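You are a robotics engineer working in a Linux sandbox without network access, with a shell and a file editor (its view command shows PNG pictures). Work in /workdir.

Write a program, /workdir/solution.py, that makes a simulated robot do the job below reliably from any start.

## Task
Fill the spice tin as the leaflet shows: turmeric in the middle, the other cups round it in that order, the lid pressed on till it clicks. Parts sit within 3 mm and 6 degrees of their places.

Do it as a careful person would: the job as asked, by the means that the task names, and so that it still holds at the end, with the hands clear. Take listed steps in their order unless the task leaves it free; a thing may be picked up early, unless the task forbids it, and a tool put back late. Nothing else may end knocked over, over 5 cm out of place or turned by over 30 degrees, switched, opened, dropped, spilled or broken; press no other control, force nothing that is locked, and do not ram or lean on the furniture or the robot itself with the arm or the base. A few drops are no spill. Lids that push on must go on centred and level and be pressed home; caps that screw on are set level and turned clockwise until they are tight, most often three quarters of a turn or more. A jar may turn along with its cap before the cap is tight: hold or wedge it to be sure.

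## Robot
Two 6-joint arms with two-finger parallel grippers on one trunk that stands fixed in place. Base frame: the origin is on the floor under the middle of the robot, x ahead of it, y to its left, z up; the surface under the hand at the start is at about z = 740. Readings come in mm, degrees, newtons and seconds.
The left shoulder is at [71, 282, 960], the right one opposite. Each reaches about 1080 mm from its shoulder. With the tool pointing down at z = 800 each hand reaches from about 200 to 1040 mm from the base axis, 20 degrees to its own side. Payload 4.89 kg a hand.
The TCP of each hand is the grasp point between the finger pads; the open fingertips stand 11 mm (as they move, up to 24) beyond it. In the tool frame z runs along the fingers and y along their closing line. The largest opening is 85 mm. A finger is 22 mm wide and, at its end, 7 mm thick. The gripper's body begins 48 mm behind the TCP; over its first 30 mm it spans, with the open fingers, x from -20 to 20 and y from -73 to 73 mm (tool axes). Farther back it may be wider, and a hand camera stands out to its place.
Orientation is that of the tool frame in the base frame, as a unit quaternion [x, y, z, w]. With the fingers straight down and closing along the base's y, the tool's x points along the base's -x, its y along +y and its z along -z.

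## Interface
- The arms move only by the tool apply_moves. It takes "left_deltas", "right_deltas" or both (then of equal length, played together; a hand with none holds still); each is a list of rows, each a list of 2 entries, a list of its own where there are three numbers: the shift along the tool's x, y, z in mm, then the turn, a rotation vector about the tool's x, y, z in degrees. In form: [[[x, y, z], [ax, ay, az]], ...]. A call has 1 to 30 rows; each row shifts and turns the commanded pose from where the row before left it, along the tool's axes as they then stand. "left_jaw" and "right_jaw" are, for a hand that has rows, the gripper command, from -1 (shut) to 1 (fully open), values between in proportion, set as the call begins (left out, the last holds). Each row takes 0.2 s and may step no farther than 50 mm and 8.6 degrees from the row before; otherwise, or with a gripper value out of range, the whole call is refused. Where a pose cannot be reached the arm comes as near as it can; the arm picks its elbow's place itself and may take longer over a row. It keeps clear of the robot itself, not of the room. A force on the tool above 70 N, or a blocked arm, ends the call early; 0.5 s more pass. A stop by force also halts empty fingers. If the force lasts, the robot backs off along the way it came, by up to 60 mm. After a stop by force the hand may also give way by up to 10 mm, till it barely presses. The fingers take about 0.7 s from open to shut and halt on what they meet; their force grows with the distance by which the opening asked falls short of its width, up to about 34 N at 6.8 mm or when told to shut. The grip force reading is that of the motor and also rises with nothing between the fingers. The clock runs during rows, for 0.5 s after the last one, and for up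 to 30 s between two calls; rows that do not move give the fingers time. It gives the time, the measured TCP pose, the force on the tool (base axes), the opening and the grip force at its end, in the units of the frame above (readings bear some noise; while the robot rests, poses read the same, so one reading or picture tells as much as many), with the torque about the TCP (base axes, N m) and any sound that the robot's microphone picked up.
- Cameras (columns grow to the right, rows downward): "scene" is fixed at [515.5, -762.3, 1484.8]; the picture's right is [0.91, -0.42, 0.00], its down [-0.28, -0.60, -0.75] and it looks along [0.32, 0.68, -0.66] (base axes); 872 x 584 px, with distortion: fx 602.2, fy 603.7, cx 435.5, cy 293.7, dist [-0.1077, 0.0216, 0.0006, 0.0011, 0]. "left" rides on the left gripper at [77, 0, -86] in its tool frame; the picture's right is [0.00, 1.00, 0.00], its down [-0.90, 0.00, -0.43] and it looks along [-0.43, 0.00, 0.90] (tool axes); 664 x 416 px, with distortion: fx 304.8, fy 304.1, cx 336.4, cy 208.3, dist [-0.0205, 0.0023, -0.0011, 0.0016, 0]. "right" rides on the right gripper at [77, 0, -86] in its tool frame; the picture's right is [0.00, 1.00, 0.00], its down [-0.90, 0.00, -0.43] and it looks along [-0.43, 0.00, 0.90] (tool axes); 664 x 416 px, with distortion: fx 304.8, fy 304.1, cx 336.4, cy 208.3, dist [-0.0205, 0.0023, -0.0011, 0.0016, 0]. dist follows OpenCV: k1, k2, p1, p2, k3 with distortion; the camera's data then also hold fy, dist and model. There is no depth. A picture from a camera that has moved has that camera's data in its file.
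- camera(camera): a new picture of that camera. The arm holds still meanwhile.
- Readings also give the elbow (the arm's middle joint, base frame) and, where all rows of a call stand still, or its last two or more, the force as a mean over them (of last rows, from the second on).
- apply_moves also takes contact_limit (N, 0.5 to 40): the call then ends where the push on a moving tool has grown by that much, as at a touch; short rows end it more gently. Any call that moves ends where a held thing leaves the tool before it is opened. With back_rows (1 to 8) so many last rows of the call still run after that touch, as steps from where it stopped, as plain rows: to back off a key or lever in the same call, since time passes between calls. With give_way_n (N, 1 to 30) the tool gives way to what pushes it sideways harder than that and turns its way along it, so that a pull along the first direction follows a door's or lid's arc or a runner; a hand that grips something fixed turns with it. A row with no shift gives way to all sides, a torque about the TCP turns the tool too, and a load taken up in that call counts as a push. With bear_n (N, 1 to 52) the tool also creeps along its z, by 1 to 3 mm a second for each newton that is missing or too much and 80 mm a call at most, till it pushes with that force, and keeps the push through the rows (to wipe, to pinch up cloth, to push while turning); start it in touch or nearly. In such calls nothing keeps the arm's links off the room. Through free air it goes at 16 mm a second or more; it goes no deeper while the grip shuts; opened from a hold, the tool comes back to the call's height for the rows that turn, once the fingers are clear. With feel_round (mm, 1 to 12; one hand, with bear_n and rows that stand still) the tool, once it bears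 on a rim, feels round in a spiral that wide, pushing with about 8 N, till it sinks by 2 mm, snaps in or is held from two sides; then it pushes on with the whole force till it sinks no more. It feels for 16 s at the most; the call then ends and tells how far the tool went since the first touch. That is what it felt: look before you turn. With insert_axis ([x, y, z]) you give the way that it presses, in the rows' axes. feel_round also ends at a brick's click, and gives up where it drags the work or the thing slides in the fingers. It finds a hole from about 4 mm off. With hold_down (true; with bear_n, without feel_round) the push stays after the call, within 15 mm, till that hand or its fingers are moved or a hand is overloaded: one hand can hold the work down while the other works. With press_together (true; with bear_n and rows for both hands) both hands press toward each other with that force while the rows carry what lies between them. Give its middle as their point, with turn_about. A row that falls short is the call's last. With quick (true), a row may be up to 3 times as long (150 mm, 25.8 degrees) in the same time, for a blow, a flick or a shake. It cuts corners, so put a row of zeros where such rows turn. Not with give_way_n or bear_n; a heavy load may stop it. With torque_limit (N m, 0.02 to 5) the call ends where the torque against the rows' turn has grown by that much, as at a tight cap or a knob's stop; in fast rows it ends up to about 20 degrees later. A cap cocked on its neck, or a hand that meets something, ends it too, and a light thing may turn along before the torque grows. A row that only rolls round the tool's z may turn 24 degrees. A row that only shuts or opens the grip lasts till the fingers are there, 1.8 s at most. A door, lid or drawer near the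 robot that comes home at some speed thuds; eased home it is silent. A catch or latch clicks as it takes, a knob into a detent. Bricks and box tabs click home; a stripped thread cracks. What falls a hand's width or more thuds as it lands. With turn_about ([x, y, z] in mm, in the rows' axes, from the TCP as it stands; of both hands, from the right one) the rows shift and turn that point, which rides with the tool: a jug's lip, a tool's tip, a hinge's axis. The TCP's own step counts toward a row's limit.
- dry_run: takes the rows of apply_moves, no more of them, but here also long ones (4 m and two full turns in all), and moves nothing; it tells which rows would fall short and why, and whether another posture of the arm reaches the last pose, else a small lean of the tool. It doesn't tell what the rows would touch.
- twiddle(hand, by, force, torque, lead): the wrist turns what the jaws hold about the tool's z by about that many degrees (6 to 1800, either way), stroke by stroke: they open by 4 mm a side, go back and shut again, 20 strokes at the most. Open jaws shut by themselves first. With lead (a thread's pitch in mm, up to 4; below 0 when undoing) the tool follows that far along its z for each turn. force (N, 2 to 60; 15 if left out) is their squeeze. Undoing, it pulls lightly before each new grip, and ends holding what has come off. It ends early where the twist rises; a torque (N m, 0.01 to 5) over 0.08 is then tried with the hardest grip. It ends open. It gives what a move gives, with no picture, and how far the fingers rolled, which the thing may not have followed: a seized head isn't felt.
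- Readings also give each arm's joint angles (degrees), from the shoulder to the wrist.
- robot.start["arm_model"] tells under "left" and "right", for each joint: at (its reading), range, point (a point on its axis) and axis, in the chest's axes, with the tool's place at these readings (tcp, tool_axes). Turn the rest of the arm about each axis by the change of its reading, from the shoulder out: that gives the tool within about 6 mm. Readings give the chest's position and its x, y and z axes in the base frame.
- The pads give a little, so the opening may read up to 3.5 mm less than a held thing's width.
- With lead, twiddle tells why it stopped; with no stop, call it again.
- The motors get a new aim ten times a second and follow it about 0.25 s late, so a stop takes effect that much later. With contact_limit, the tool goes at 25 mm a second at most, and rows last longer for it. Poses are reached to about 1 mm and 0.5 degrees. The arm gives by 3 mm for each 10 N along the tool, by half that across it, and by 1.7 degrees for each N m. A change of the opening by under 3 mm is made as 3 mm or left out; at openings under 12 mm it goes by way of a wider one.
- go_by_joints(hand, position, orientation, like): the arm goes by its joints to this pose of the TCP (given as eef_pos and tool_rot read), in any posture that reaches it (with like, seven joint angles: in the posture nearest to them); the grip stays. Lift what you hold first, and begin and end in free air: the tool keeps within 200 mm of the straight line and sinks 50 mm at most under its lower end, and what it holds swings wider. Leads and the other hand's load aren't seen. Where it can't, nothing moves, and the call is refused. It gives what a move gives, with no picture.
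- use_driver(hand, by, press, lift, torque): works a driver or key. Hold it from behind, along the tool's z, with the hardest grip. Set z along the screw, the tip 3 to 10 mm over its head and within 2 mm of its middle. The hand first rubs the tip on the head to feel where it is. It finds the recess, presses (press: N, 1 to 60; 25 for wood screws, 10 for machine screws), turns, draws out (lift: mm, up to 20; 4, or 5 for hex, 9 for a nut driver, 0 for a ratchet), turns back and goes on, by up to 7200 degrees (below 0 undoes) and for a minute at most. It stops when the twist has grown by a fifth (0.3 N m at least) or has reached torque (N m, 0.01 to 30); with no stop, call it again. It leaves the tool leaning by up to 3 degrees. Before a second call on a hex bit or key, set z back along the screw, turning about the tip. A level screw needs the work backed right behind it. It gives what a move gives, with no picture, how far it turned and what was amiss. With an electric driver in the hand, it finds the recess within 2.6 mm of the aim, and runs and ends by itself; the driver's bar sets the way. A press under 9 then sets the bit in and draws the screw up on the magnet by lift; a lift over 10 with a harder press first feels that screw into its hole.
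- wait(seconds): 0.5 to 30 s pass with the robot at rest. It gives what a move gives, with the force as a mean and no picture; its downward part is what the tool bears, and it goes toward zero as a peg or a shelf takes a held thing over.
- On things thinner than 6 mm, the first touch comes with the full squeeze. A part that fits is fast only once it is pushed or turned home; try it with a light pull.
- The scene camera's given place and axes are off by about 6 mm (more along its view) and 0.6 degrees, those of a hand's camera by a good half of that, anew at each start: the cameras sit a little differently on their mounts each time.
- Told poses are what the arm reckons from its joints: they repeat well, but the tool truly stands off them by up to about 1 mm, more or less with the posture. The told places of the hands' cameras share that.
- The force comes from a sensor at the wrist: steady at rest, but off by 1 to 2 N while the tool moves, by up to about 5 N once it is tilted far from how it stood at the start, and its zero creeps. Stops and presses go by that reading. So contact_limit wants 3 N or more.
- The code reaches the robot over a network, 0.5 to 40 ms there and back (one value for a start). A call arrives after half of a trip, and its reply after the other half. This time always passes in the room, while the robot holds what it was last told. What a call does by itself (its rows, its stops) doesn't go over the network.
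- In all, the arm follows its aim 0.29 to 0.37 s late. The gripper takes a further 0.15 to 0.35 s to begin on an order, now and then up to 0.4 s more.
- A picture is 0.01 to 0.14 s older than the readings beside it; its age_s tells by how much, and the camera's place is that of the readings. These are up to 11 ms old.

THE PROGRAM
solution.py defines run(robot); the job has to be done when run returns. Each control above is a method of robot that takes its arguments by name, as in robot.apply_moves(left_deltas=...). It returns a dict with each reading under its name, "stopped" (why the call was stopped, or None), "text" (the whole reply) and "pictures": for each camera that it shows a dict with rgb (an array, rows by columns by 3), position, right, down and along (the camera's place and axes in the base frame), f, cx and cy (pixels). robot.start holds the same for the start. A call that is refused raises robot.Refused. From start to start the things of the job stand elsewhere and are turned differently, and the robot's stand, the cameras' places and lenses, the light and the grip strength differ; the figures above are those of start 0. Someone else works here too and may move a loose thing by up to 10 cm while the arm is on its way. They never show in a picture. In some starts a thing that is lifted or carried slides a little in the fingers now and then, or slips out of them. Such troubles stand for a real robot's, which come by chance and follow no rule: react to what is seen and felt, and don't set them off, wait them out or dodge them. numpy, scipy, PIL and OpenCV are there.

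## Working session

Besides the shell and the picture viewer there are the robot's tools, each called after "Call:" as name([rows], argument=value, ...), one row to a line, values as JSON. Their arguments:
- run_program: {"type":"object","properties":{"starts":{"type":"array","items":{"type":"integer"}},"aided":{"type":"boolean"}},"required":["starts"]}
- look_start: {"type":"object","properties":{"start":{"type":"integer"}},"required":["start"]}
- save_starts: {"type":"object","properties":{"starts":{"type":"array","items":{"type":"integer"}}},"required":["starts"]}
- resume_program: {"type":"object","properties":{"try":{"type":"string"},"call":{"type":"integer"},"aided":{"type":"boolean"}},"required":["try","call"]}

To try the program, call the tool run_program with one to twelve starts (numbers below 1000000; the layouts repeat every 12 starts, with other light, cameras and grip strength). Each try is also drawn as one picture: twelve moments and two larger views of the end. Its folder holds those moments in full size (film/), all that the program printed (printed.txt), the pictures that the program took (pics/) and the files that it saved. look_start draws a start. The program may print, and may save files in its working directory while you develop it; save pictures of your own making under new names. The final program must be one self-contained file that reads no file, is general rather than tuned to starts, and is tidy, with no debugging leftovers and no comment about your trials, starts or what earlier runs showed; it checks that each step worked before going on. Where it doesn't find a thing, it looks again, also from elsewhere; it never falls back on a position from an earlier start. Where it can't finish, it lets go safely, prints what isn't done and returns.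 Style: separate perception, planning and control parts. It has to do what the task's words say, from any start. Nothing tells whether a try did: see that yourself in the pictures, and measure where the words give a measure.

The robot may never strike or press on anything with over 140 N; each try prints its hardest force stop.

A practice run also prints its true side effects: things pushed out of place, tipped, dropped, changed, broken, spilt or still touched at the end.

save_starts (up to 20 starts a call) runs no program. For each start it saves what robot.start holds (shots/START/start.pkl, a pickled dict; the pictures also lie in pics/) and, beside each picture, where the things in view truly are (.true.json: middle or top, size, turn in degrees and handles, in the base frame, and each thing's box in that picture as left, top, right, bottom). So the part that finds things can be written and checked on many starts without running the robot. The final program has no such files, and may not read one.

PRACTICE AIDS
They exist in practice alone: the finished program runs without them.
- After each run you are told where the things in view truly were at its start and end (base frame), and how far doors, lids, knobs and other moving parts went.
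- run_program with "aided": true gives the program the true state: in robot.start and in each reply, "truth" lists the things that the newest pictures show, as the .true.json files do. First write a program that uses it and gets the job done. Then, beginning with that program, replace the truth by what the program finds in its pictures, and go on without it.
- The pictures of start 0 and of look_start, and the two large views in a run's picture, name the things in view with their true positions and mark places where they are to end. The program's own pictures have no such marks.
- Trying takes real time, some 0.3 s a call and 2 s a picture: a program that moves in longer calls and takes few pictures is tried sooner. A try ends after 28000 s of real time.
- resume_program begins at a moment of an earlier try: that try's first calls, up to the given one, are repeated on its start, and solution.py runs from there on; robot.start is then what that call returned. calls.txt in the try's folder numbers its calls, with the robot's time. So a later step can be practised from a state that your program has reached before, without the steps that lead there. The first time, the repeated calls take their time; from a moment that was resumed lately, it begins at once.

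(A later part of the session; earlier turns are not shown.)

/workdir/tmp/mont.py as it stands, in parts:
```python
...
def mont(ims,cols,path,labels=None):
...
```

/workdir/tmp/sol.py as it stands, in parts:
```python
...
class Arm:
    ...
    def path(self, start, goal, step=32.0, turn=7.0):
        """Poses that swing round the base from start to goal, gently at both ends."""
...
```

```bash
cd /workdir && cat src/d_control.py
```

```text
# ======================================================================================
# Control
# ======================================================================================

STILL = [[0.0, 0.0, 0.0], [0.0, 0.0, 0.0]]
TOUCH, SEATING_PUSH, HARDEST_PRESS = 5.0, 8.0, 45.0  # N
OVERTRAVEL = 8.0  # the arm gives by about this much before a push is felt
# Where a part that doesn't go in is tried: how far from its place as seen, and in which direction.
SEARCH = [(0.0, 0)] * 2 + [(1.4, turn) for turn in (0, 180, 90, 270)]
TRIES = 10


class Hand:
    """One arm with its gripper and its camera."""

    def __init__(self, robot, name):
        self.robot, self.name, self.arm = robot, name, Arm(robot.start, name)
        self.heard_click = False
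        self.read(robot.start)
        position, axes = self.aim = self.tool
        self.pose = Pose.nearest(position, axes)
        picture = robot.start["pictures"][name]
        self.eye = (picture["position"] - position) @ axes, camera_axes(picture) @ axes
        self.mount = self.table_colour = None
        self.part = self.first_hold = self.hold = None

    def read(self, reading):
        self.reading = reading
        self.tool = (np.array(reading[self.name + "_eef_pos"], float),
                     Rotation.from_quat(reading[self.name + "_tool_rot"]).as_matrix())
        self.heard_click |= any(word in str(reading.get("heard", "")) for word in ("snap", "click"))

    @property
    def width(self):
        return self.reading[self.name + "_grip_width"]

    @property
    def upward_force(self):
        return self.reading[self.name + "_wrist_force"][2]

    def follow(self, poses, rest=0, **options):
        """Steps through the poses; returns whether something stopped the hand on the way."""
        for first in range(0, len(poses), 26):
            rows, start = [], self.aim
            for self.pose in poses[first:first + 26]:
                position, axes = self.aim
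                self.aim = self.pose.position, self.pose.axes
                rows.append([((self.aim[0] - position) @ axes).tolist(), turn_between(axes, self.aim[1]).tolist()])
            try:
                self.read(self.robot.apply_moves(**{self.name + "_deltas": rows + [STILL] * rest}, **options))
            except self.robot.Refused as refusal:
                self.aim, self.pose = start, Pose.nearest(*start)
                raise Trouble(f"a move of the {self.name} hand was refused: {refusal}") from refusal
            if self.reading["stopped"]:
                self.take_up_stop(start)
                break
        self.check_hold()
        return bool(self.reading["stopped"])

    def take_up_stop(self, start):
        """The commanded pose now lies as far along the rows as the tool got."""
        way = self.aim[0] - start[0]
        on_line = start[0] + way * ((self.tool[0] - start[0]) @ way) / max(way @ way, 1e-6)
        straight = np.linalg.norm(turn_between(start[1], self.aim[1])) < 0.5 and distance(on_line, self.tool[0]) < 2.0
        self.aim = (on_line, self.aim[1]) if straight else self.tool
        self.pose = Pose.nearest(*self.aim)

    def check_hold(self):
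        if self.part and abs(self.width - self.part.width) > 4.5:
            name, self.part, self.hold = self.part.name, None, None
            raise Trouble(f"the {name} has left the fingers")

    def line(self, goal, step):
        start = self.pose
        change = goal.position - start.position, wrap(goal.heading - start.heading), goal.tilt - start.tilt
        rows = int(max(np.linalg.norm(change[0]) / step, np.hypot(*change[1:]) / 4.0)) + 1
        return [Pose(start.position + share * change[0], start.heading + share * change[1],
                     start.tilt + share * change[2]) for share in np.arange(1, rows + 1) / rows]

    def in_free_air(self, poses, **options):
        if self.follow(poses, rest=1, **options):
            raise Trouble(f"the {self.name} hand was stopped: {self.reading['stopped']}")

    def shift(self, goal, step=16.0):
        self.in_free_air(self.line(goal, step))

    def lower(self, goal, force=TOUCH, step=5.0):
        """Goes straight to the goal; returns whether the hand met something before it."""
        return self.follow(self.line(goal, step), contact_limit=force)

    def rise(self, height=104.0):
        """Lifts the TCP straight up till it is at least this high over the table."""
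        missing = TABLE_Z + height - self.pose.position[2]
        if missing > 1.0:
            self.shift(self.arm.within_reach(self.pose.raised(missing), 2.0))

    def travel(self, goal, opening=None):
        self.rise()
        jaw = {} if opening is None else {self.name + "_jaw": opening / 42.5 - 1.0}
        self.in_free_air(self.arm.path(self.pose, goal), **jaw)
        self.aim = self.tool
        if distance(self.tool[0], self.pose.position) > 10.0:
            self.pose = Pose.nearest(*self.tool)
            raise Trouble(f"the {self.name} hand fell short of its goal")

    def park(self):
        if distance(self.pose.position, self.arm.park().position) > 5.0:
            self.travel(self.arm.park())

    def set_opening(self, opening):
        self.part = self.hold = None
        self.follow([self.pose], rest=3, **{self.name + "_jaw": opening / 42.5 - 1.0})

    def look(self):
        """A view from the hand. Its camera's place also gives the tool's, without the readings' noise."""
        picture = self.robot.camera(camera=self.name)["pictures"][self.name]
        axes = camera_axes(picture).T @ self.eye[1]
        self.tool = picture["position"] - axes @ self.eye[0], axes
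        view = View(picture, self.mount, self.table_colour)
        view.mask_fingers(self.tool, self.width)
        return view

    def look_past(self, measure):
        """A view past the held part; with measure, how far it has slid in the fingers is found too."""
        view = self.look()
        if measure:
            fit = fit_held_cup if self.part is CUP else fit_held_lid
            self.hold = fit(view, self.tool, self.first_hold) or self.hold
        (view.mask_cup if self.part is CUP else view.mask_lid)(*self.hold.in_room(self.tool))
        return view

    def carrying(self, foot, heading):
        """The pose that has the held part upright with its foot at this place."""
        up = self.hold.axes[:, 2]
        tilt = float(np.degrees(np.arctan2(-up[0], -up[2])))
        return Pose(foot - tool_axes(heading, tilt) @ self.hold.foot, heading, tilt)

    def aligned(self, foot):
        """The same at the present heading, allowing for how far the part stands off its commanded place."""
        error = self.foot - self.hold.in_room(self.aim)[0]
        return self.carrying(foot - error, self.pose.heading)

    @property
    def foot(self):
        return self.hold.in_room(self.tool)[0]


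class Job:
    def __init__(self, robot):
        self.robot, self.world = robot, World()
        self.hands = {name: Hand(robot, name) for name in ("left", "right")}
        self.planner = Planner({name: hand.arm for name, hand in self.hands.items()}, self.world)
        self.scene_mount, self.prepared, self.closed = np.zeros(6), False, False

    # ---- looking -----------------------------------------------------------------------

    def hand(self, name):
        """This hand, with the other one out of its way."""
        for other in self.hands.values():
            if other.name != name:
                other.park()
        return self.hands[name]

    def scene_view(self):
        for hand in self.hands.values():
            hand.park()
        return View(self.robot.camera(camera="scene")["pictures"]["scene"], self.scene_mount)

    def views_of_table(self, closely):
        """The scene camera's view, then for as long as more are asked for, the hands' views from above."""
        if not closely:
            yield self.scene_view()
        for name, y in (("left", 300.0), ("left", 60.0), ("right", -60.0), ("right", -300.0)):
            for x in (680.0, 930.0):
                hand = self.hand(name)
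                hand.travel(self.planner.viewpoint(name, np.array([x, y]), height=260.0), 85.0)
                yield hand.look()

    def survey(self, closely=False):
        """Finds the tin, the lid and the cups that still stand on the table."""
        world, grid = self.world, Grid(WORK_CENTRE, WORK_HALF, 2.0)
        loose = [spice for spice in SPICES if spice not in world.seated]
        tin, lid, cups = None, None, {}
        for view in self.views_of_table(closely):
            tin = tin or find_tin(view, grid, world.seated, world.tin.yaw if world.tin else 0.0)
            lid = find_lid(view, grid) if lid is None else lid
            if tin:
                cups = {**find_cups(view, grid, loose, tin), **cups}
            if tin and lid is not None and len(cups) == len(loose):
                break
        if tin is None:
            raise Trouble("the tin isn't in sight")
        if world.tin is None or distance(tin.xy, world.tin.xy) > 4.0 or abs(wrap(tin.yaw - world.tin.yaw)) > 3.0:
            world.tin = tin
        world.lid, world.cups = lid, cups

    def sight_tin(self, view):
        """Updates the tin's place from a hand's view; returns how far it lies from where it was."""
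        world, before = self.world, self.world.tin
        tin = (fit_tin(view, before, world.seated)
               or find_tin(view, Grid(before.xy, 230.0, 1.5), world.seated, before.yaw))
        if tin is None:
            raise Trouble("the hand's camera doesn't see the tin")
        world.tin = tin
        return max(distance(tin.seat(spice), before.seat(spice)) for spice in SPICES)

    def calibrate(self, name):
        """Finds how the hand's camera sits on its mount, from views of the tin from three sides."""
        hand, world = self.hand(name), self.world
        views, tins = [], []
        hand.mount = None
        for turn, height in ((0.0, 200.0), (70.0, 110.0), (-70.0, 110.0)):
            hand.travel(self.planner.viewpoint(name, world.tin.xy, turn, height), 85.0)
            views.append(hand.look())
            if len(views) == 1:
                hand.table_colour = views[0].table_colour
            self.sight_tin(views[-1])
            tins.append(world.tin)
        found = fit_mount(views, tins, world.seated)
        if found is None:
            raise Trouble(f"the {name} camera's views of the tin don't agree")
        hand.mount, world.tin = found

    def align_scene(self):
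        """Shifts the scene camera so that it sees the tin where the hands do."""
        view = self.scene_view()
        tin = find_tin(view, Grid(self.world.tin.xy, 150.0, 2.0), self.world.seated, self.world.tin.yaw)
        if tin and distance(tin.xy, self.world.tin.xy) < 35.0:
            self.scene_mount[:3] += view.axes @ np.append(self.world.tin.xy - tin.xy, 0.0)

    def sight_part(self, view, name, near):
        """Updates the things that a hand sees round a place; returns the named one's place or None."""
        world, grid = self.world, Grid(near, 170.0, 1.5)
        cups = find_cups(view, grid, [spice for spice in SPICES if spice not in world.seated], world.tin)
        world.cups.update(cups)
        if name != "lid":
            return cups.get(name)
        lid = find_lid(view, Grid(near, 230.0, 1.5))
        world.lid = world.lid if lid is None else lid
        return lid

    # ---- handling ----------------------------------------------------------------------

    def pick(self, hand, part, name, xy, transfer):
        grip, heading = transfer.grip, transfer.pick_heading
        hand.travel(grip.pose(part, above(xy, CARRY), heading), part.opening)
        seen = self.sight_part(hand.look(), name, xy)
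        if seen is None or distance(seen, xy) > 20.0:
            raise Trouble(f"the {name} isn't where it was")
        pose = grip.pose(part, above(seen, 0.0), heading)
        if self.planner.gap(pose, part.opening, name) < 1.0:
            raise Trouble(f"something stands too close to the {name}")
        hand.shift(hand.arm.within_reach(pose.raised(CARRY - 20.0), 2.0))
        if hand.lower(pose):
            raise Trouble(f"the fingers met something over the {name}")
        hand.set_opening(0.0)
        if abs(hand.width - part.width) > 3.5:
            raise Trouble(f"the fingers didn't close on the {name}")
        hand.first_hold = hand.hold = self.sight_hold(hand, part, name, seen)
        hand.part = part
        hand.shift(hand.arm.within_reach(pose.raised(CARRY), 2.0))

    def sight_hold(self, hand, part, name, xy):
        """How the part sits in the fingers while it still stands on the table."""
        view = hand.look()
        position, axes = hand.tool
        if part is CUP:
            view.clear[:] = 1
        fit = (fit_cup if part is CUP else fit_lid)(view, xy)
        if fit.support < 0.5:
            raise Trouble(f"what the fingers hold doesn't look like the {name}")
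        return Hold((above(fit.values, 0.0) - position) @ axes, axes.T, *fit.values[2:])

    def set_down(self, hand, xy, heading):
        """Stands the held part on the table and lets go."""
        part = hand.part
        hand.travel(hand.carrying(above(xy, CARRY), heading))
        hand.look_past(measure=True)
        hand.lower(hand.carrying(above(xy, -OVERTRAVEL), heading))
        if hand.foot[2] > TABLE_Z + 4.0:
            raise Trouble(f"the {part.name} didn't come to stand on the table")
        hand.set_opening(part.opening)
        hand.rise()

    def target(self, name):
        tin = self.world.tin
        return above(tin.xy, LID_SEAT) if name == "lid" else above(tin.seat(name), TIN_FLOOR)

    def over_tin(self, hand, name, grip, heading):
        """Carries the part over its place, following the tin if that has moved; returns the heading."""
        for _ in range(3):
            hand.travel(hand.carrying(above(self.target(name), CARRY), heading))
            if self.sight_tin(hand.look_past(measure=True)) < 6.0:
                return heading
            cost, heading = self.planner.best_heading(hand.part, name, grip, self.target(name), True)
            if np.isinf(cost):
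                break
        raise Trouble(f"the tin has moved away from the {name}")

    def let_in(self, hand, name, transfer, entry, play):
        """Lowers the held part into its place, whose mouth is at the height entry."""
        heading, hover = transfer.place_heading, entry + 4.0
        for reach, turn in SEARCH:
            heading = self.over_tin(hand, name, transfer.grip, heading)
            hand.shift(hand.aligned(above(self.target(name), CARRY - 4.0)))
            if hand.lower(hand.pose.raised(hover - CARRY + 4.0)):
                raise Trouble(f"the {name} met something over its place")
            if self.sight_tin(hand.look_past(measure=False)) > 6.0:
                continue
            goal = self.target(name)
            hand.shift(hand.aligned(above(goal[:2] + reach * unit(heading + turn), hover)))
            hand.lower(hand.pose.raised(goal[2] - OVERTRAVEL - hand.foot[2]), SEATING_PUSH, 2.0)
            if hand.foot[2] < goal[2] + play:
                return
            hand.shift(hand.pose.raised(TABLE_Z + hover - hand.foot[2]), 5.0)
        raise Trouble(f"the {name} doesn't go into its place")

    def seat_cup(self, hand, spice, transfer):
        self.let_in(hand, spice, transfer, TRAY_HEIGHT, 7.5)
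        hand.set_opening(CUP_RELEASE)
        hand.shift(hand.pose.raised(22.0), 6.0)
        hand.rise()
        self.world.cups.pop(spice, None)
        self.world.seated.append(spice)
        view = hand.look()
        self.sight_tin(view)
        if not seen_seated(view, self.world.tin, [spice]):
            self.world.seated.remove(spice)
            raise Trouble(f"the {spice} doesn't show in its seat")

    def close_lid(self, hand, transfer):
        hand.heard_click = False
        self.let_in(hand, "lid", transfer, TIN_HEIGHT, 3.5)
        self.press(hand)
        hand.set_opening(LID_OPENING)
        hand.rise(150.0)

    def press(self, hand):
        """Presses straight down in small steps till the lid clicks, and one step more."""
        resting = hand.upward_force
        for _ in range(25):
            self.closed = hand.heard_click
            hand.follow([hand.pose.raised(-1.5)], rest=1)
            if self.closed or hand.upward_force - resting > HARDEST_PRESS:
                break
        self.closed = hand.heard_click
        hand.follow(hand.line(hand.pose.raised(hand.tool[0][2] - hand.pose.position[2] - 1.0), 4.0))
        if not self.closed:
            raise Trouble("the lid doesn't click")

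    def bring(self, name):
        """One carry of a cup or the lid: to its place, or first to where it can be taken better."""
        part, xy = (LID, self.world.lid) if name == "lid" else (CUP, self.world.cups.get(name))
        if xy is None:
            raise Trouble(f"the {name} isn't in sight")
        transfer = self.planner.transfer(part, name, above(xy, 0.0), self.target(name))
        hand = self.hand(transfer.grip.hand)
        self.pick(hand, part, name, xy, transfer)
        try:
            if transfer.rest is not None:
                self.set_down(hand, transfer.rest, transfer.place_heading)
            elif part is CUP:
                self.seat_cup(hand, name, transfer)
            else:
                self.close_lid(hand, transfer)
        except Trouble:
            if hand.part and not self.closed:
                self.set_down(hand, xy, transfer.pick_heading)
            raise

    def let_go(self):
        """Stands what a hand still holds on what is under it, and takes the hands clear."""
        for hand in self.hands.values():
            if hand.part and not self.closed:
                hand.lower(hand.pose.raised(TABLE_Z - OVERTRAVEL - hand.foot[2]))
            if hand.part or hand.width < CUP_RELEASE - 2.0:
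                hand.set_opening(CUP_RELEASE)
            hand.rise(130.0)

    # ---- the job -----------------------------------------------------------------------

    def prepare(self):
        for name, hand in self.hands.items():
            if hand.mount is None:
                self.calibrate(name)
        self.align_scene()
        self.prepared = True

    def done(self, name):
        return self.closed if name == "lid" else name in self.world.seated

    def attempt(self, name):
        """Brings one part to its place; after each trouble it looks afresh, now and then from close by."""
        for tries in range(TRIES):
            try:
                self.let_go()
                self.survey(closely=self.prepared and tries % 4 == 3)
                if self.prepared:
                    self.bring(name)
                else:
                    self.prepare()
            except Trouble as trouble:
                print(f"{name}: {trouble}")
            if self.done(name):
                return
        raise Trouble(f"gave up on the {name}")

    def finish(self):
        self.let_go()
        for hand in self.hands.values():
            hand.park()


def run(robot):
    job = Job(robot)
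    for steps in (lambda: [job.attempt(name) for name in SPICES + ("lid",)], job.finish):
        try:
            steps()
        except (Trouble, robot.Refused) as trouble:
            print(trouble)
    missing = [name for name in SPICES + ("lid",) if not job.done(name)]
    print("Not done: " + ", ".join(missing) if missing else "The tin is filled and its lid has clicked.")
```

```bash
cd /workdir && cp -r src src_v3 && ./build.sh && cp solution.py tmp/sol.py && cat src/z_dev.py && cat tmp/runlog.py tmp/x_drop.py tmp/ed.py && ls runs 2>/dev/null | tail -30; ls
```

```text
# ---- development logging ----
import pickle, time, sys, copy, traceback
np.set_printoptions(precision=2, suppress=True, linewidth=200)
import builtins
_F=open('dev.txt','w')
def _p(*a): builtins.print(*a,file=_F,flush=True)
def print(*a): _p(*a); builtins.print(*a)
_LOG=[]; _ST={'n':0,'job':None,'truth':{}}
class _R:
    def __init__(s,r): s._r=r; s.start=r.start; s.Refused=r.Refused
    def __getattr__(s,k):
        f=getattr(s._r,k)
        def g(**kw):
            out=f(**kw); _ST['n']+=1
            for t in out.get('truth',[]) or []: _ST['truth'][t['name']]=t
            if k=='camera':
                j=_ST['job']; c=kw['camera']; p={a:b for a,b in out['pictures'][c].items() if a!='rgb'}
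                h=j.hands.get(c)
                _LOG.append(dict(n=_ST['n'],cam=c,pic=p,who=[f.name for f in traceback.extract_stack()[-5:-1]],world=_plain(j.world),truth=out.get('truth'),
                    tool=h and h.tool,width=h and h.width,mount=copy.copy(h.mount if h else j.scene_mount),table=h and h.table_colour,hold=h and h.hold and (h.hold.foot,h.hold.axes,h.hold.mouth),part=h and h.part and h.part.name))
            elif k=='apply_moves':
                h='left' if 'left_deltas' in kw else 'right'
                extra=[l for l in out['text'].split('\n') if not l.startswith(('left_','right_','time_s','chest','left joints','right joints'))]
                extra=[e[:22]+e[29:75] if 'changed by as much' in e else e for e in extra]
                if extra: _p(f"   #{_ST['n']} {h} {out[h+'_eef_pos']} F{out[h+'_wrist_force']} w{out[h+'_grip_width']} {extra}")
            return out
        return g
def _plain(w): return dict(tin=w.tin and (w.tin.xy,w.tin.yaw),lid=w.lid,cups=dict(w.cups),seated=list(w.seated))
def _T(n):
    t=_ST['truth'].get(n); return t and (t['centre'],t['tilt'],t['yaw'])
_fo=fit_outline
def fit_outline(*a,**k):
    r=_fo(*a,**k); who=sys._getframe(1).f_code.co_name; up=sys._getframe(2).f_code.co_name
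    if up not in('find_cups','<dictcomp>') and a[0][0].rgb.shape[1]<700: _p(f"   #{_ST['n']} {who} {r.values} d{(r.values-np.array(a[2]))[:3]} sup {r.support:.2f}/{r.count}", _T('spice tin') or '' if who in('fit_tin','fit_mount') else '')
    return r
_tr=Planner.transfer
def _transfer(s,part,name,a,b):
    t=_tr(s,part,name,a,b); _p(f"#{_ST['n']} PLAN {name} {a[:2]} {t}"); return t
Planner.transfer=_transfer
_lo=Hand.lower
def _lower(s,goal,force=TOUCH,step=5.0):
    r=_lo(s,goal,force,step)
    if s.hold and force>TOUCH: _p(f"   #{_ST['n']} lowered foot {s.foot} met {r} seats {_ST['job'].world.tin}")
    return r
Hand.lower=_lower
_init=Job.__init__
def _i(s,r): _init(s,r); _ST['job']=s
Job.__init__=_i
_run=run
def run(robot):
    try: _run(_R(robot))
    finally: pickle.dump(_LOG,open('log.pkl','wb'))
import pickle,glob,os,sys,json,numpy as np,cv2
sys.path.insert(0,'/workdir'); sys.path.insert(0,'/workdir/tmp')
from mont import mont
def load(run):
    d='/workdir/runs/'+run
    L=pickle.load(open(d+'/log.pkl','rb'))
    P=sorted(p for p in glob.glob(d+'/pics/*.png') if not os.path.basename(p).startswith('000_'))
    P.sort(key=lambda p:int(os.path.basename(p).split('_')[0]))
    if len(P)!=len(L): print('count differs',len(P),len(L))
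    for l,p in zip(L,P[len(P)-len(L):]): l['path']=p; l['run']=d
    return L
def pic(l):
    p=dict(l['pic']); p['rgb']=cv2.imread(l['path'])[...,::-1].copy(); return p
def truth(l): return {t['name']:t for t in (l['truth'] or [])}

# ---- experiment: let a cup and the lid go over the tin ----
def views_round(job,xy):
    name=min(job.hands,key=lambda n:distance(job.hands[n].arm.base[:2],xy)); hand=job.hand(name)
    for turn,h in ((75,140),(0,170),(-75,140)):
        hand.travel(job.planner.viewpoint(name,xy,turn,h,15.0),85.0); hand.look()
def run(robot):
    robot=_R(robot)
    job=Job(robot); rng=np.random.default_rng(int(robot.start['pictures']['scene']['rgb'].sum()))
    while not job.prepared:
        try: job.survey(); job.prepare()
        except Trouble: pass
    k=rng.choice([0,1,2,2,3,4,5,6])
    for name in SPICES[:k]: job.attempt(name)
    def drop(hand,spice,transfer=None):
        lid=transfer is None
        tin=job.world.tin.xy; d=hand.pose.position[:2]-tin; r=rng.uniform(30,195) if lid else rng.uniform(20,122)
        u=unit(bearing(d)+rng.uniform(-15,15)); xy=tin+r*u
        hand.travel(hand.carrying(above(xy+50*u,CARRY),hand.pose.heading))
        hand.part=None
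        hand.follow(hand.line(hand.pose.moved(np.append(-100*u,0)),26.),rest=2,**{hand.name+'_jaw':75/42.5-1})
        hand.rise(150.0); views_round(job,hand.pose.position[:2])
        t=_ST['truth']['spice tin lid' if lid else spice+' cup']; builtins.print('DROP',lid,'k',k,'r',round(r),'->',round(distance(t['centre'][:2],tin)),t['centre'][2],t['tilt'])
        raise StopIteration
    job.seat_cup=drop; job.close_lid=drop
    job.survey()
    for name in (SPICES[k],'lid'):
        try: job.bring(name)
        except (StopIteration,Trouble) as e: builtins.print(e,end='')
    job.scene_view()
    pickle.dump(_LOG,open('log.pkl','wb'))
def edit(p,pairs):
    s=open(p).read()
    for a,b in pairs:
        assert s.count(a)==1,(s.count(a),a)
        s=s.replace(a,b)
    open(p,'w').write(s)
def between(p,a,b,new):
    s=open(p).read(); i=s.index(a); j=s.index(b,i) if b else len(s)
    open(p,'w').write(s[:i]+new+s[j:])
011_start107
011_start108
011_start109
011_start110
011_start111
011_start112
012_start120
012_start122
012_start123
012_start125
012_start126
012_start127
012_start128
012_start129
012_start131
012_start132
012_start134
012_start135
013_start141
013_start142
013_start143
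013_start144
013_start145
013_start146
013_start147
013_start148
013_start149
013_start150
013_start151
013_start152
__pycache__
build.sh
exp
pics
runs
shots
solution.py
src
src_v1
src_v2
src_v3
start0
tmp
```

Call:
run_program(starts=[200,201,202,203,204,205,206,207,208,209,210,211])

```text
start 200: the program ran to its end; ended at 372 s after 199 calls; force stops 0; side effects: none; picture: runs/014_start200/film.png
truly, at the start (base frame, mm): spice tin middle [868.0, -38.0, 764.0], turned -72.0 degrees; turmeric cup middle [648.0, 181.0, 759.0], turned 140.0 degrees; chilli cup middle [699.0, 367.0, 759.0], turned 3.0 degrees; salt cup middle [938.0, 290.0, 759.0], turned -25.0 degrees; mustard cup middle [694.0, 55.0, 759.0], turned 45.0 degrees; lentil cup middle [753.0, 254.0, 759.0], turned -5.0 degrees; fennel cup middle [966.0, 396.0, 759.0], turned 2.0 degrees; cumin cup middle [738.0, 179.0, 759.0], turned 23.0 degrees; spice tin lid middle [773.0, -356.0, 757.0], turned 140.0 degrees
truly, at the end (base frame, mm): spice tin middle [868.0, -37.0, 764.0], turned -72.0 degrees; turmeric cup middle [869.0, -37.0, 764.0], turned 119.0 degrees; chilli cup middle [925.0, -19.0, 764.0], turned -5.0 degrees; salt cup middle [913.0, -77.0, 764.0], turned -81.0 degrees; mustard cup middle [856.0, -96.0, 764.0], turned -91.0 degrees; lentil cup middle [812.0, -56.0, 764.0], turned 163.0 degrees; fennel cup middle [824.0, 3.0, 764.0], turned -54.0 degrees; cumin cup middle [881.0, 21.0, 764.0], turned 19.0 degrees; spice tin lid middle [868.0, -37.0, 796.0], turned 160.0 degrees
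The tin is filled and its lid has clicked.

start 201: the program ran to its end; ended at 306 s after 151 calls; force stops 0; side effects: none; picture: runs/014_start201/film.png
truly, at the start (base frame, mm): spice tin middle [661.0, 106.0, 764.0], turned -161.0 degrees; turmeric cup middle [884.0, 322.0, 759.0], turned -120.0 degrees; chilli cup middle [977.0, 385.0, 759.0], turned 158.0 degrees; salt cup middle [780.0, 364.0, 759.0], turned -29.0 degrees; mustard cup middle [848.0, 181.0, 759.0], turned 12.0 degrees; lentil cup middle [619.0, 276.0, 759.0], turned 75.0 degrees; fennel cup middle [1010.0, 113.0, 759.0], turned 8.0 degrees; cumin cup middle [951.0, 197.0, 759.0], turned 13.0 degrees; spice tin lid middle [802.0, -265.0, 757.0], turned 158.0 degrees
truly, at the end (base frame, mm): spice tin middle [661.0, 106.0, 764.0], turned -161.0 degrees; turmeric cup middle [660.0, 106.0, 764.0], turned -140.0 degrees; chilli cup middle [719.0, 95.0, 764.0], turned 126.0 degrees; salt cup middle [739.0, 228.0, 764.0], turned 151.0 degrees; mustard cup middle [848.0, 181.0, 759.0], turned 12.0 degrees; lentil cup middle [619.0, 276.0, 759.0], turned 75.0 degrees; fennel cup middle [1010.0, 113.0, 759.0], turned 8.0 degrees; cumin cup middle [951.0, 197.0, 759.0], turned 13.0 degrees; spice tin lid middle [802.0, -265.0, 757.0], turned 158.0 degrees
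chilli: the cup has left the fingers
salt: the cup has left the fingers
salt: the cup has left the fingers
salt: the salt isn't where it was
salt: the salt isn't where it was
salt: the salt isn't where it was
salt: the salt isn't where it was
salt: the salt isn't where it was
salt: the salt isn't where it was
salt: the salt isn't where it was
salt: the salt isn't where it was
gave up on the salt
Not done: salt, mustard, lentil, fennel, cumin, lid

start 202: the program ran to its end; ended at 375 s after 208 calls; force stops 0; side effects: none; picture: runs/014_start202/film.png
truly, at the start (base frame, mm): spice tin middle [839.0, 113.0, 764.0], turned -89.0 degrees; turmeric cup middle [741.0, 363.0, 759.0], turned 31.0 degrees; chilli cup middle [577.0, 144.0, 759.0], turned -92.0 degrees; salt cup middle [835.0, 394.0, 759.0], turned -3.0 degrees; mustard cup middle [1024.0, 441.0, 759.0], turned -102.0 degrees; lentil cup middle [1057.0, 365.0, 759.0], turned -5.0 degrees; fennel cup middle [941.0, 398.0, 759.0], turned 36.0 degrees; cumin cup middle [910.0, 288.0, 759.0], turned -97.0 degrees; spice tin lid middle [850.0, -176.0, 757.0], turned 144.0 degrees
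truly, at the end (base frame, mm): spice tin middle [839.0, 113.0, 764.0], turned -89.0 degrees; turmeric cup middle [839.0, 113.0, 764.0], turned 11.0 degrees; chilli cup middle [900.0, 114.0, 764.0], turned -88.0 degrees; salt cup middle [870.0, 61.0, 764.0], turned -79.0 degrees; mustard cup middle [810.0, 60.0, 764.0], turned -34.0 degrees; lentil cup middle [779.0, 113.0, 764.0], turned -9.0 degrees; fennel cup middle [808.0, 165.0, 764.0], turned -20.0 degrees; cumin cup middle [869.0, 165.0, 764.0], turned -37.0 degrees; spice tin lid middle [839.0, 113.0, 796.0], turned 164.0 degrees
fennel: the fingers didn't close on the fennel
The tin is filled and its lid has clicked.

start 203: the program ran to its end; ended at 375 s after 200 calls; force stops 0; side effects: none; picture: runs/014_start203/film.png
truly, at the start (base frame, mm): spice tin middle [754.0, -51.0, 764.0], turned -86.0 degrees; turmeric cup middle [807.0, 188.0, 759.0], turned -89.0 degrees; chilli cup middle [629.0, 264.0, 759.0], turned -45.0 degrees; salt cup middle [953.0, 330.0, 759.0], turned 150.0 degrees; mustard cup middle [738.0, 293.0, 759.0], turned -113.0 degrees; lentil cup middle [980.0, 221.0, 759.0], turned -13.0 degrees; fennel cup middle [695.0, 151.0, 759.0], turned 125.0 degrees; cumin cup middle [944.0, 59.0, 759.0], turned 111.0 degrees; spice tin lid middle [851.0, -307.0, 757.0], turned 69.0 degrees
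truly, at the end (base frame, mm): spice tin middle [754.0, -51.0, 764.0], turned -86.0 degrees; turmeric cup middle [755.0, -51.0, 764.0], turned -105.0 degrees; chilli cup middle [814.0, -47.0, 764.0], turned -69.0 degrees; salt cup middle [787.0, -101.0, 764.0], turned 81.0 degrees; mustard cup middle [728.0, -105.0, 764.0], turned 124.0 degrees; lentil cup middle [694.0, -55.0, 764.0], turned 51.0 degrees; fennel cup middle [721.0, -2.0, 764.0], turned -158.0 degrees; cumin cup middle [780.0, 3.0, 764.0], turned 90.0 degrees; spice tin lid middle [754.0, -51.0, 796.0], turned 89.0 degrees
The tin is filled and its lid has clicked.

start 204: the program ran to its end; ended at 407 s after 212 calls; force stops 0; side effects: none; picture: runs/014_start204/film.png
truly, at the start (base frame, mm): spice tin middle [898.0, -80.0, 764.0], turned -90.0 degrees; turmeric cup middle [613.0, 19.0, 759.0], turned 104.0 degrees; chilli cup middle [1081.0, 190.0, 759.0], turned 128.0 degrees; salt cup middle [822.0, 225.0, 759.0], turned -125.0 degrees; mustard cup middle [757.0, 300.0, 759.0], turned 177.0 degrees; lentil cup middle [742.0, -92.0, 759.0], turned 175.0 degrees; fennel cup middle [905.0, 185.0, 759.0], turned -44.0 degrees; cumin cup middle [728.0, 231.0, 759.0], turned 5.0 degrees; spice tin lid middle [726.0, -352.0, 757.0], turned 107.0 degrees
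truly, at the end (base frame, mm): spice tin middle [898.0, -80.0, 764.0], turned -90.0 degrees; turmeric cup middle [898.0, -79.0, 764.0], turned 88.0 degrees; chilli cup middle [958.0, -80.0, 764.0], turned 157.0 degrees; salt cup middle [927.0, -132.0, 764.0], turned -115.0 degrees; mustard cup middle [868.0, -132.0, 764.0], turned 173.0 degrees; lentil cup middle [838.0, -80.0, 764.0], turned -37.0 degrees; fennel cup middle [868.0, -27.0, 764.0], turned -104.0 degrees; cumin cup middle [928.0, -27.0, 764.0], turned 29.0 degrees; spice tin lid middle [898.0, -80.0, 796.0], turned 123.0 degrees
salt: the fingers didn't close on the salt
The tin is filled and its lid has clicked.

start 205: the program ran to its end; ended at 374 s after 198 calls; force stops 0; side effects: none; picture: runs/014_start205/film.png
truly, at the start (base frame, mm): spice tin middle [801.0, 5.0, 764.0], turned -88.0 degrees; turmeric cup middle [691.0, 251.0, 759.0], turned -127.0 degrees; chilli cup middle [1008.0, -78.0, 759.0], turned -99.0 degrees; salt cup middle [792.0, 313.0, 759.0], turned 48.0 degrees; mustard cup middle [954.0, 308.0, 759.0], turned 172.0 degrees; lentil cup middle [950.0, 117.0, 759.0], turned -64.0 degrees; fennel cup middle [849.0, 400.0, 759.0], turned -162.0 degrees; cumin cup middle [775.0, 157.0, 759.0], turned 166.0 degrees; spice tin lid middle [907.0, -331.0, 757.0], turned -75.0 degrees
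truly, at the end (base frame, mm): spice tin middle [801.0, 5.0, 764.0], turned -88.0 degrees; turmeric cup middle [801.0, 5.0, 764.0], turned -143.0 degrees; chilli cup middle [861.0, 8.0, 764.0], turned -147.0 degrees; salt cup middle [834.0, -45.0, 764.0], turned -25.0 degrees; mustard cup middle [774.0, -48.0, 764.0], turned 48.0 degrees; lentil cup middle [742.0, 2.0, 764.0], turned 0.0 degrees; fennel cup middle [768.0, 55.0, 764.0], turned -61.0 degrees; cumin cup middle [828.0, 59.0, 764.0], turned -98.0 degrees; spice tin lid middle [801.0, 5.0, 796.0], turned -52.0 degrees
The tin is filled and its lid has clicked.

start 206: the program ran to its end; ended at 359 s after 200 calls; force stops 0; side effects: none; picture: runs/014_start206/film.png
truly, at the start (base frame, mm): spice tin middle [790.0, -45.0, 764.0], turned 178.0 degrees; turmeric cup middle [723.0, 122.0, 759.0], turned 168.0 degrees; chilli cup middle [850.0, 406.0, 759.0], turned 151.0 degrees; salt cup middle [924.0, 293.0, 759.0], turned -58.0 degrees; mustard cup middle [878.0, 174.0, 759.0], turned -28.0 degrees; lentil cup middle [1017.0, -18.0, 759.0], turned -173.0 degrees; fennel cup middle [1050.0, 94.0, 759.0], turned -62.0 degrees; cumin cup middle [770.0, 250.0, 759.0], turned -116.0 degrees; spice tin lid middle [761.0, -315.0, 757.0], turned 46.0 degrees
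truly, at the end (base frame, mm): spice tin middle [790.0, -45.0, 764.0], turned 178.0 degrees; turmeric cup middle [790.0, -46.0, 764.0], turned 156.0 degrees; chilli cup middle [842.0, -17.0, 764.0], turned 155.0 degrees; salt cup middle [841.0, -77.0, 764.0], turned -102.0 degrees; mustard cup middle [788.0, -106.0, 764.0], turned -120.0 degrees; lentil cup middle [737.0, -74.0, 764.0], turned -173.0 degrees; fennel cup middle [739.0, -14.0, 764.0], turned -83.0 degrees; cumin cup middle [792.0, 15.0, 764.0], turned -120.0 degrees; spice tin lid middle [790.0, -45.0, 796.0], turned 66.0 degrees
The tin is filled and its lid has clicked.

start 207: the program ran to its end; ended at 400 s after 217 calls; force stops 0; side effects: none; picture: runs/014_start207/film.png
truly, at the start (base frame, mm): spice tin middle [855.0, -62.0, 764.0], turned -88.0 degrees; turmeric cup middle [708.0, 219.0, 759.0], turned 180.0 degrees; chilli cup middle [997.0, 83.0, 759.0], turned -4.0 degrees; salt cup middle [807.0, 375.0, 759.0], turned -40.0 degrees; mustard cup middle [950.0, 316.0, 759.0], turned 54.0 degrees; lentil cup middle [803.0, 85.0, 759.0], turned 71.0 degrees; fennel cup middle [807.0, 172.0, 759.0], turned -62.0 degrees; cumin cup middle [888.0, 123.0, 759.0], turned -120.0 degrees; spice tin lid middle [794.0, -371.0, 757.0], turned -30.0 degrees
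truly, at the end (base frame, mm): spice tin middle [856.0, -62.0, 764.0], turned -88.0 degrees; turmeric cup middle [856.0, -63.0, 764.0], turned 159.0 degrees; chilli cup middle [916.0, -60.0, 764.0], turned 0.0 degrees; salt cup middle [887.0, -114.0, 764.0], turned -29.0 degrees; mustard cup middle [827.0, -116.0, 764.0], turned -87.0 degrees; lentil cup middle [795.0, -64.0, 764.0], turned -93.0 degrees; fennel cup middle [824.0, -11.0, 764.0], turned 50.0 degrees; cumin cup middle [884.0, -9.0, 764.0], turned -128.0 degrees; spice tin lid middle [856.0, -62.0, 796.0], turned -6.0 degrees
The tin is filled and its lid has clicked.

start 208: the program ran to its end; ended at 356 s after 197 calls; force stops 0; side effects: none; picture: runs/014_start208/film.png
truly, at the start (base frame, mm): spice tin middle [858.0, 84.0, 764.0], turned -98.0 degrees; turmeric cup middle [656.0, 93.0, 759.0], turned -173.0 degrees; chilli cup middle [655.0, 304.0, 759.0], turned 60.0 degrees; salt cup middle [909.0, 276.0, 759.0], turned -31.0 degrees; mustard cup middle [801.0, 318.0, 759.0], turned 88.0 degrees; lentil cup middle [1020.0, 324.0, 759.0], turned -20.0 degrees; fennel cup middle [880.0, 417.0, 759.0], turned -122.0 degrees; cumin cup middle [628.0, 199.0, 759.0], turned 107.0 degrees; spice tin lid middle [886.0, -224.0, 757.0], turned -117.0 degrees
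truly, at the end (base frame, mm): spice tin middle [858.0, 84.0, 764.0], turned -98.0 degrees; turmeric cup middle [859.0, 83.0, 764.0], turned -169.0 degrees; chilli cup middle [917.0, 76.0, 764.0], turned 49.0 degrees; salt cup middle [880.0, 28.0, 764.0], turned -107.0 degrees; mustard cup middle [821.0, 36.0, 764.0], turned -52.0 degrees; lentil cup middle [799.0, 92.0, 764.0], turned -37.0 degrees; fennel cup middle [836.0, 139.0, 764.0], turned -34.0 degrees; cumin cup middle [895.0, 131.0, 764.0], turned 167.0 degrees; spice tin lid middle [858.0, 84.0, 796.0], turned -98.0 degrees
The tin is filled and its lid has clicked.

start 209: the program ran to its end; ended at 400 s after 219 calls; force stops 0; side effects: none; picture: runs/014_start209/film.png
truly, at the start (base frame, mm): spice tin middle [774.0, 4.0, 764.0], turned -89.0 degrees; turmeric cup middle [661.0, 231.0, 759.0], turned 142.0 degrees; chilli cup middle [925.0, -88.0, 759.0], turned -101.0 degrees; salt cup middle [965.0, 149.0, 759.0], turned 55.0 degrees; mustard cup middle [771.0, 166.0, 759.0], turned -109.0 degrees; lentil cup middle [643.0, 342.0, 759.0], turned 76.0 degrees; fennel cup middle [862.0, 264.0, 759.0], turned -59.0 degrees; cumin cup middle [873.0, 450.0, 759.0], turned -167.0 degrees; spice tin lid middle [710.0, -308.0, 757.0], turned 178.0 degrees
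truly, at the end (base frame, mm): spice tin middle [774.0, 4.0, 764.0], turned -89.0 degrees; turmeric cup middle [774.0, 4.0, 764.0], turned 126.0 degrees; chilli cup middle [834.0, 4.0, 764.0], turned -93.0 degrees; salt cup middle [804.0, -47.0, 764.0], turned -9.0 degrees; mustard cup middle [745.0, -48.0, 764.0], turned 151.0 degrees; lentil cup middle [714.0, 4.0, 764.0], turned -117.0 degrees; fennel cup middle [743.0, 57.0, 764.0], turned 50.0 degrees; cumin cup middle [804.0, 56.0, 764.0], turned -87.0 degrees; spice tin lid middle [774.0, 4.0, 796.0], turned -159.0 degrees
fennel: the cup has left the fingers
cumin: the cup has left the fingers
The tin is filled and its lid has clicked.

start 210: the program ran to its end; ended at 385 s after 205 calls; force stops 0; side effects: none; picture: runs/014_start210/film.png
truly, at the start (base frame, mm): spice tin middle [835.0, 0.0, 764.0], turned -90.0 degrees; turmeric cup middle [812.0, 220.0, 759.0], turned -53.0 degrees; chilli cup middle [982.0, 23.0, 759.0], turned -14.0 degrees; salt cup middle [980.0, 186.0, 759.0], turned 53.0 degrees; mustard cup middle [673.0, -25.0, 759.0], turned 121.0 degrees; lentil cup middle [655.0, 79.0, 759.0], turned -128.0 degrees; fennel cup middle [927.0, 338.0, 759.0], turned -67.0 degrees; cumin cup middle [686.0, 225.0, 759.0], turned -85.0 degrees; spice tin lid middle [754.0, -251.0, 757.0], turned 11.0 degrees
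truly, at the end (base frame, mm): spice tin middle [835.0, 0.0, 764.0], turned -90.0 degrees; turmeric cup middle [836.0, 0.0, 764.0], turned -69.0 degrees; chilli cup middle [896.0, 1.0, 764.0], turned -11.0 degrees; salt cup middle [866.0, -51.0, 764.0], turned -11.0 degrees; mustard cup middle [806.0, -52.0, 764.0], turned 17.0 degrees; lentil cup middle [776.0, 0.0, 764.0], turned 4.0 degrees; fennel cup middle [805.0, 52.0, 764.0], turned 33.0 degrees; cumin cup middle [865.0, 52.0, 764.0], turned -21.0 degrees; spice tin lid middle [835.0, 0.0, 796.0], turned 27.0 degrees
chilli: the chilli isn't where it was
The tin is filled and its lid has clicked.

start 211: the program ran to its end; ended at 644 s after 330 calls; force stops 0; side effects: none; picture: runs/014_start211/film.png
truly, at the start (base frame, mm): spice tin middle [874.0, 20.0, 764.0], turned -92.0 degrees; turmeric cup middle [929.0, 198.0, 759.0], turned -135.0 degrees; chilli cup middle [715.0, 372.0, 759.0], turned -172.0 degrees; salt cup middle [1004.0, 356.0, 759.0], turned 42.0 degrees; mustard cup middle [768.0, 274.0, 759.0], turned -14.0 degrees; lentil cup middle [922.0, 298.0, 759.0], turned 154.0 degrees; fennel cup middle [844.0, 295.0, 759.0], turned 112.0 degrees; cumin cup middle [1022.0, -43.0, 759.0], turned -69.0 degrees; spice tin lid middle [904.0, -273.0, 757.0], turned -120.0 degrees
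truly, at the end (base frame, mm): spice tin middle [874.0, 20.0, 764.0], turned -92.0 degrees; turmeric cup middle [874.0, 19.0, 764.0], turned -147.0 degrees; chilli cup middle [934.0, 18.0, 764.0], turned 164.0 degrees; salt cup middle [902.0, -33.0, 764.0], turned -38.0 degrees; mustard cup middle [842.0, -31.0, 764.0], turned -141.0 degrees; lentil cup middle [814.0, 22.0, 764.0], turned 134.0 degrees; fennel cup middle [845.0, 73.0, 764.0], turned -148.0 degrees; cumin cup middle [906.0, 71.0, 764.0], turned -70.0 degrees; spice tin lid middle [904.0, -273.0, 757.0], turned -120.0 degrees
cumin: the cup has left the fingers
cumin: the cumin isn't in sight
cumin: the cumin isn't in sight
cumin: the cumin isn't in sight
cumin: the cumin isn't in sight
cumin: the cumin isn't in sight
cumin: the cumin isn't in sight
cumin: the cumin isn't in sight
cumin: the cumin isn't in sight
cumin: the cumin isn't in sight
gave up on the cumin
Not done: cumin, lid
```

```bash
cd /workdir && ls runs/014_start201/pics | tail -50 | tr '\n' ' '; echo; ls runs/014_start211/pics | tr '\n' ' '; echo; cat tmp/mont.py; grep -n "" runs/014_start211/calls.txt | sed -n 165,200p | cut -c1-200
```

```text
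110_left.json 110_left.png 115_left.json 115_left.png 122_scene.json 122_scene.png 124_left.json 124_left.png 127_left.json 127_left.png 130_left.json 130_left.png 133_scene.json 133_scene.png 135_left.json 135_left.png 139_scene.json 139_scene.png 141_left.json 141_left.png 144_scene.json 144_scene.png 146_left.json 146_left.png 149_left.json 149_left.png 152_left.json 152_left.png 154_left.json 154_left.png 156_left.json 156_left.png 160_right.json 160_right.png 162_right.json 162_right.png 164_right.json 164_right.png 167_right.json 167_right.png 169_right.json 169_right.png 172_scene.json 172_scene.png 174_left.json 174_left.png 177_scene.json 177_scene.png 179_left.json 179_left.png 
000_left.json 000_left.png 000_right.json 000_right.png 000_scene.json 000_scene.png 004_scene.json 004_scene.png 007_left.json 007_left.png 009_left.json 009_left.png 012_left.json 012_left.png 017_right.json 017_right.png 019_right.json 019_right.png 022_right.json 022_right.png 025_scene.json 025_scene.png 026_scene.json 026_scene.png 029_left.json 029_left.png 034_left.json 034_left.png 037_left.json 037_left.png 041_left.json 041_left.png 049_left.json 049_left.png 053_scene.json 053_scene.png 055_left.json 055_left.png 060_left.json 060_left.png 064_left.json 064_left.png 068_left.json 068_left.png 075_left.json 075_left.png 081_scene.json 081_scene.png 083_left.json 083_left.png 088_left.json 088_left.png 092_left.json 092_left.png 095_left.json 095_left.png 102_left.json 102_left.png 107_scene.json 107_scene.png 109_left.json 109_left.png 114_left.json 114_left.png 117_left.json 117_left.png 121_left.json 121_left.png 128_left.json 128_left.png 132_scene.json 132_scene.png 134_left.json 134_left.png 139_left.json 139_left.png 142_left.json 142_left.png 145_left.json 145_left.png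 152_left.json 152_left.png 155_scene.json 155_scene.png 157_left.json 157_left.png 161_left.json 161_left.png 165_left.json 165_left.png 168_left.json 168_left.png 175_left.json 175_left.png 178_scene.json 178_scene.png 181_right.json 181_right.png 185_right.json 185_right.png 193_scene.json 193_scene.png 195_left.json 195_left.png 197_left.json 197_left.png 199_left.json 199_left.png 201_left.json 201_left.png 205_right.json 205_right.png 207_right.json 207_right.png 209_right.json 209_right.png 211_right.json 211_right.png 214_scene.json 214_scene.png 216_left.json 216_left.png 218_left.json 218_left.png 220_left.json 220_left.png 222_left.json 222_left.png 226_right.json 226_right.png 228_right.json 228_right.png 230_right.json 230_right.png 232_right.json 232_right.png 236_left.json 236_left.png 238_left.json 238_left.png 240_left.json 240_left.png 242_left.json 242_left.png 246_right.json 246_right.png 248_right.json 248_right.png 250_right.json 250_right.png 252_right.json 252_right.png 254_scene.json 254_scene.png 256_left.json 256_left.png 258_left.json 258_left.png 260_left.json 260_left.png 262_left.json 262_left.png 266_right.json 266_right.png 268_right.json 268_right.png 270_right.json 270_right.png 272_right.json 272_right.png 274_scene.json 274_scene.png 276_left.json 276_left.png 278_left.json 278_left.png 280_left.json 280_left.png 282_left.json 282_left.png 285_right.json 285_right.png 288_right.json 288_right.png 290_right.json 290_right.png 292_right.json 292_right.png 294_scene.json 294_scene.png 296_left.json 296_left.png 298_left.json 298_left.png 300_left.json 300_left.png 302_left.json 302_left.png 305_right.json 305_right.png 308_right.json 308_right.png 310_right.json 310_right.png 312_right.json 312_right.png 315_left.json 315_left.png 317_left.json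 317_left.png 319_left.json 319_left.png 321_left.json 321_left.png 325_right.json 325_right.png 327_right.json 327_right.png 329_right.json 329_right.png 331_right.json 331_right.png 333_scene.json 333_scene.png 335_left.json 335_left.png 337_left.json 337_left.png 339_left.json 339_left.png 341_left.json 341_left.png 344_right.json 344_right.png 346_right.json 346_right.png 349_right.json 349_right.png 351_right.json 351_right.png 353_scene.json 353_scene.png 355_left.json 355_left.png 357_left.json 357_left.png 359_left.json 359_left.png 361_left.json 361_left.png 364_right.json 364_right.png 366_right.json 366_right.png 368_right.json 368_right.png 371_right.json 371_right.png 
import sys,pickle,cv2,numpy as np
def mont(ims,cols,path,labels=None):
    h=max(i.shape[0] for i in ims); w=max(i.shape[1] for i in ims)
    rows=(len(ims)+cols-1)//cols
    M=np.zeros((rows*h,cols*w,3),np.uint8)
    for k,i in enumerate(ims):
        i=i.copy()
        if labels: cv2.putText(i,str(labels[k]),(5,18),0,0.55,(0,255,255),1,cv2.LINE_AA)
        M[k//cols*h:k//cols*h+i.shape[0],k%cols*w:k%cols*w+i.shape[1]]=i
    cv2.imwrite(path,M)
165:165 310.2 s apply_moves
166:166 310.2 s camera
167:167 314.0 s apply_moves
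168:168 314.0 s camera
169:169 316.8 s apply_moves
170:170 316.8 s camera
171:171 322.4 s apply_moves
172:172 327.3 s apply_moves
173:173 327.3 s camera
174:174 330.1 s apply_moves
175:175 330.1 s camera
176:176 333.5 s apply_moves
177:177 333.5 s camera
178:178 336.5 s apply_moves
179:179 336.5 s camera
180:180 341.3 s apply_moves
181:181 341.3 s camera
182:182 345.0 s apply_moves
183:183 345.1 s camera
184:184 348.0 s apply_moves
185:185 348.0 s camera
186:186 351.8 s apply_moves
187:187 351.8 s camera
188:188 354.6 s apply_moves
189:189 354.6 s camera
190:190 360.2 s apply_moves
191:191 365.1 s apply_moves
192:192 365.1 s camera
193:193 367.9 s apply_moves
194:194 367.9 s camera
195:195 371.3 s apply_moves
196:196 371.3 s camera
197:197 374.3 s apply_moves
198:198 374.3 s camera
199:199 379.1 s apply_moves
200:200 382.3 s apply_moves
```

```bash
cd /workdir && sed -n 150,165p runs/014_start211/calls.txt; python3 - <<'E'
import cv2,sys
sys.path.insert(0,'tmp')
from mont import mont
ps=['runs/014_start201/pics/'+p for p in ('127_left.png','130_left.png','135_left.png','141_left.png')]+['runs/014_start211/pics/'+p for p in ('185_right.png','201_left.png')]
mont([cv2.imread(p) for p in ps],2,'tmp/m.png',[p[-25:] for p in ps])
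E
```

```text
150 283.4 s apply_moves
151 283.4 s camera
152 284.8 s apply_moves
153 287.2 s apply_moves
154 289.0 s apply_moves
155 289.0 s camera
156 290.9 s apply_moves
157 293.1 s apply_moves
158 294.5 s apply_moves
159 295.8 s apply_moves
160 301.8 s apply_moves
161 303.4 s apply_moves
162 303.4 s camera
163 307.2 s apply_moves
164 307.2 s camera
165 310.2 s apply_moves
```

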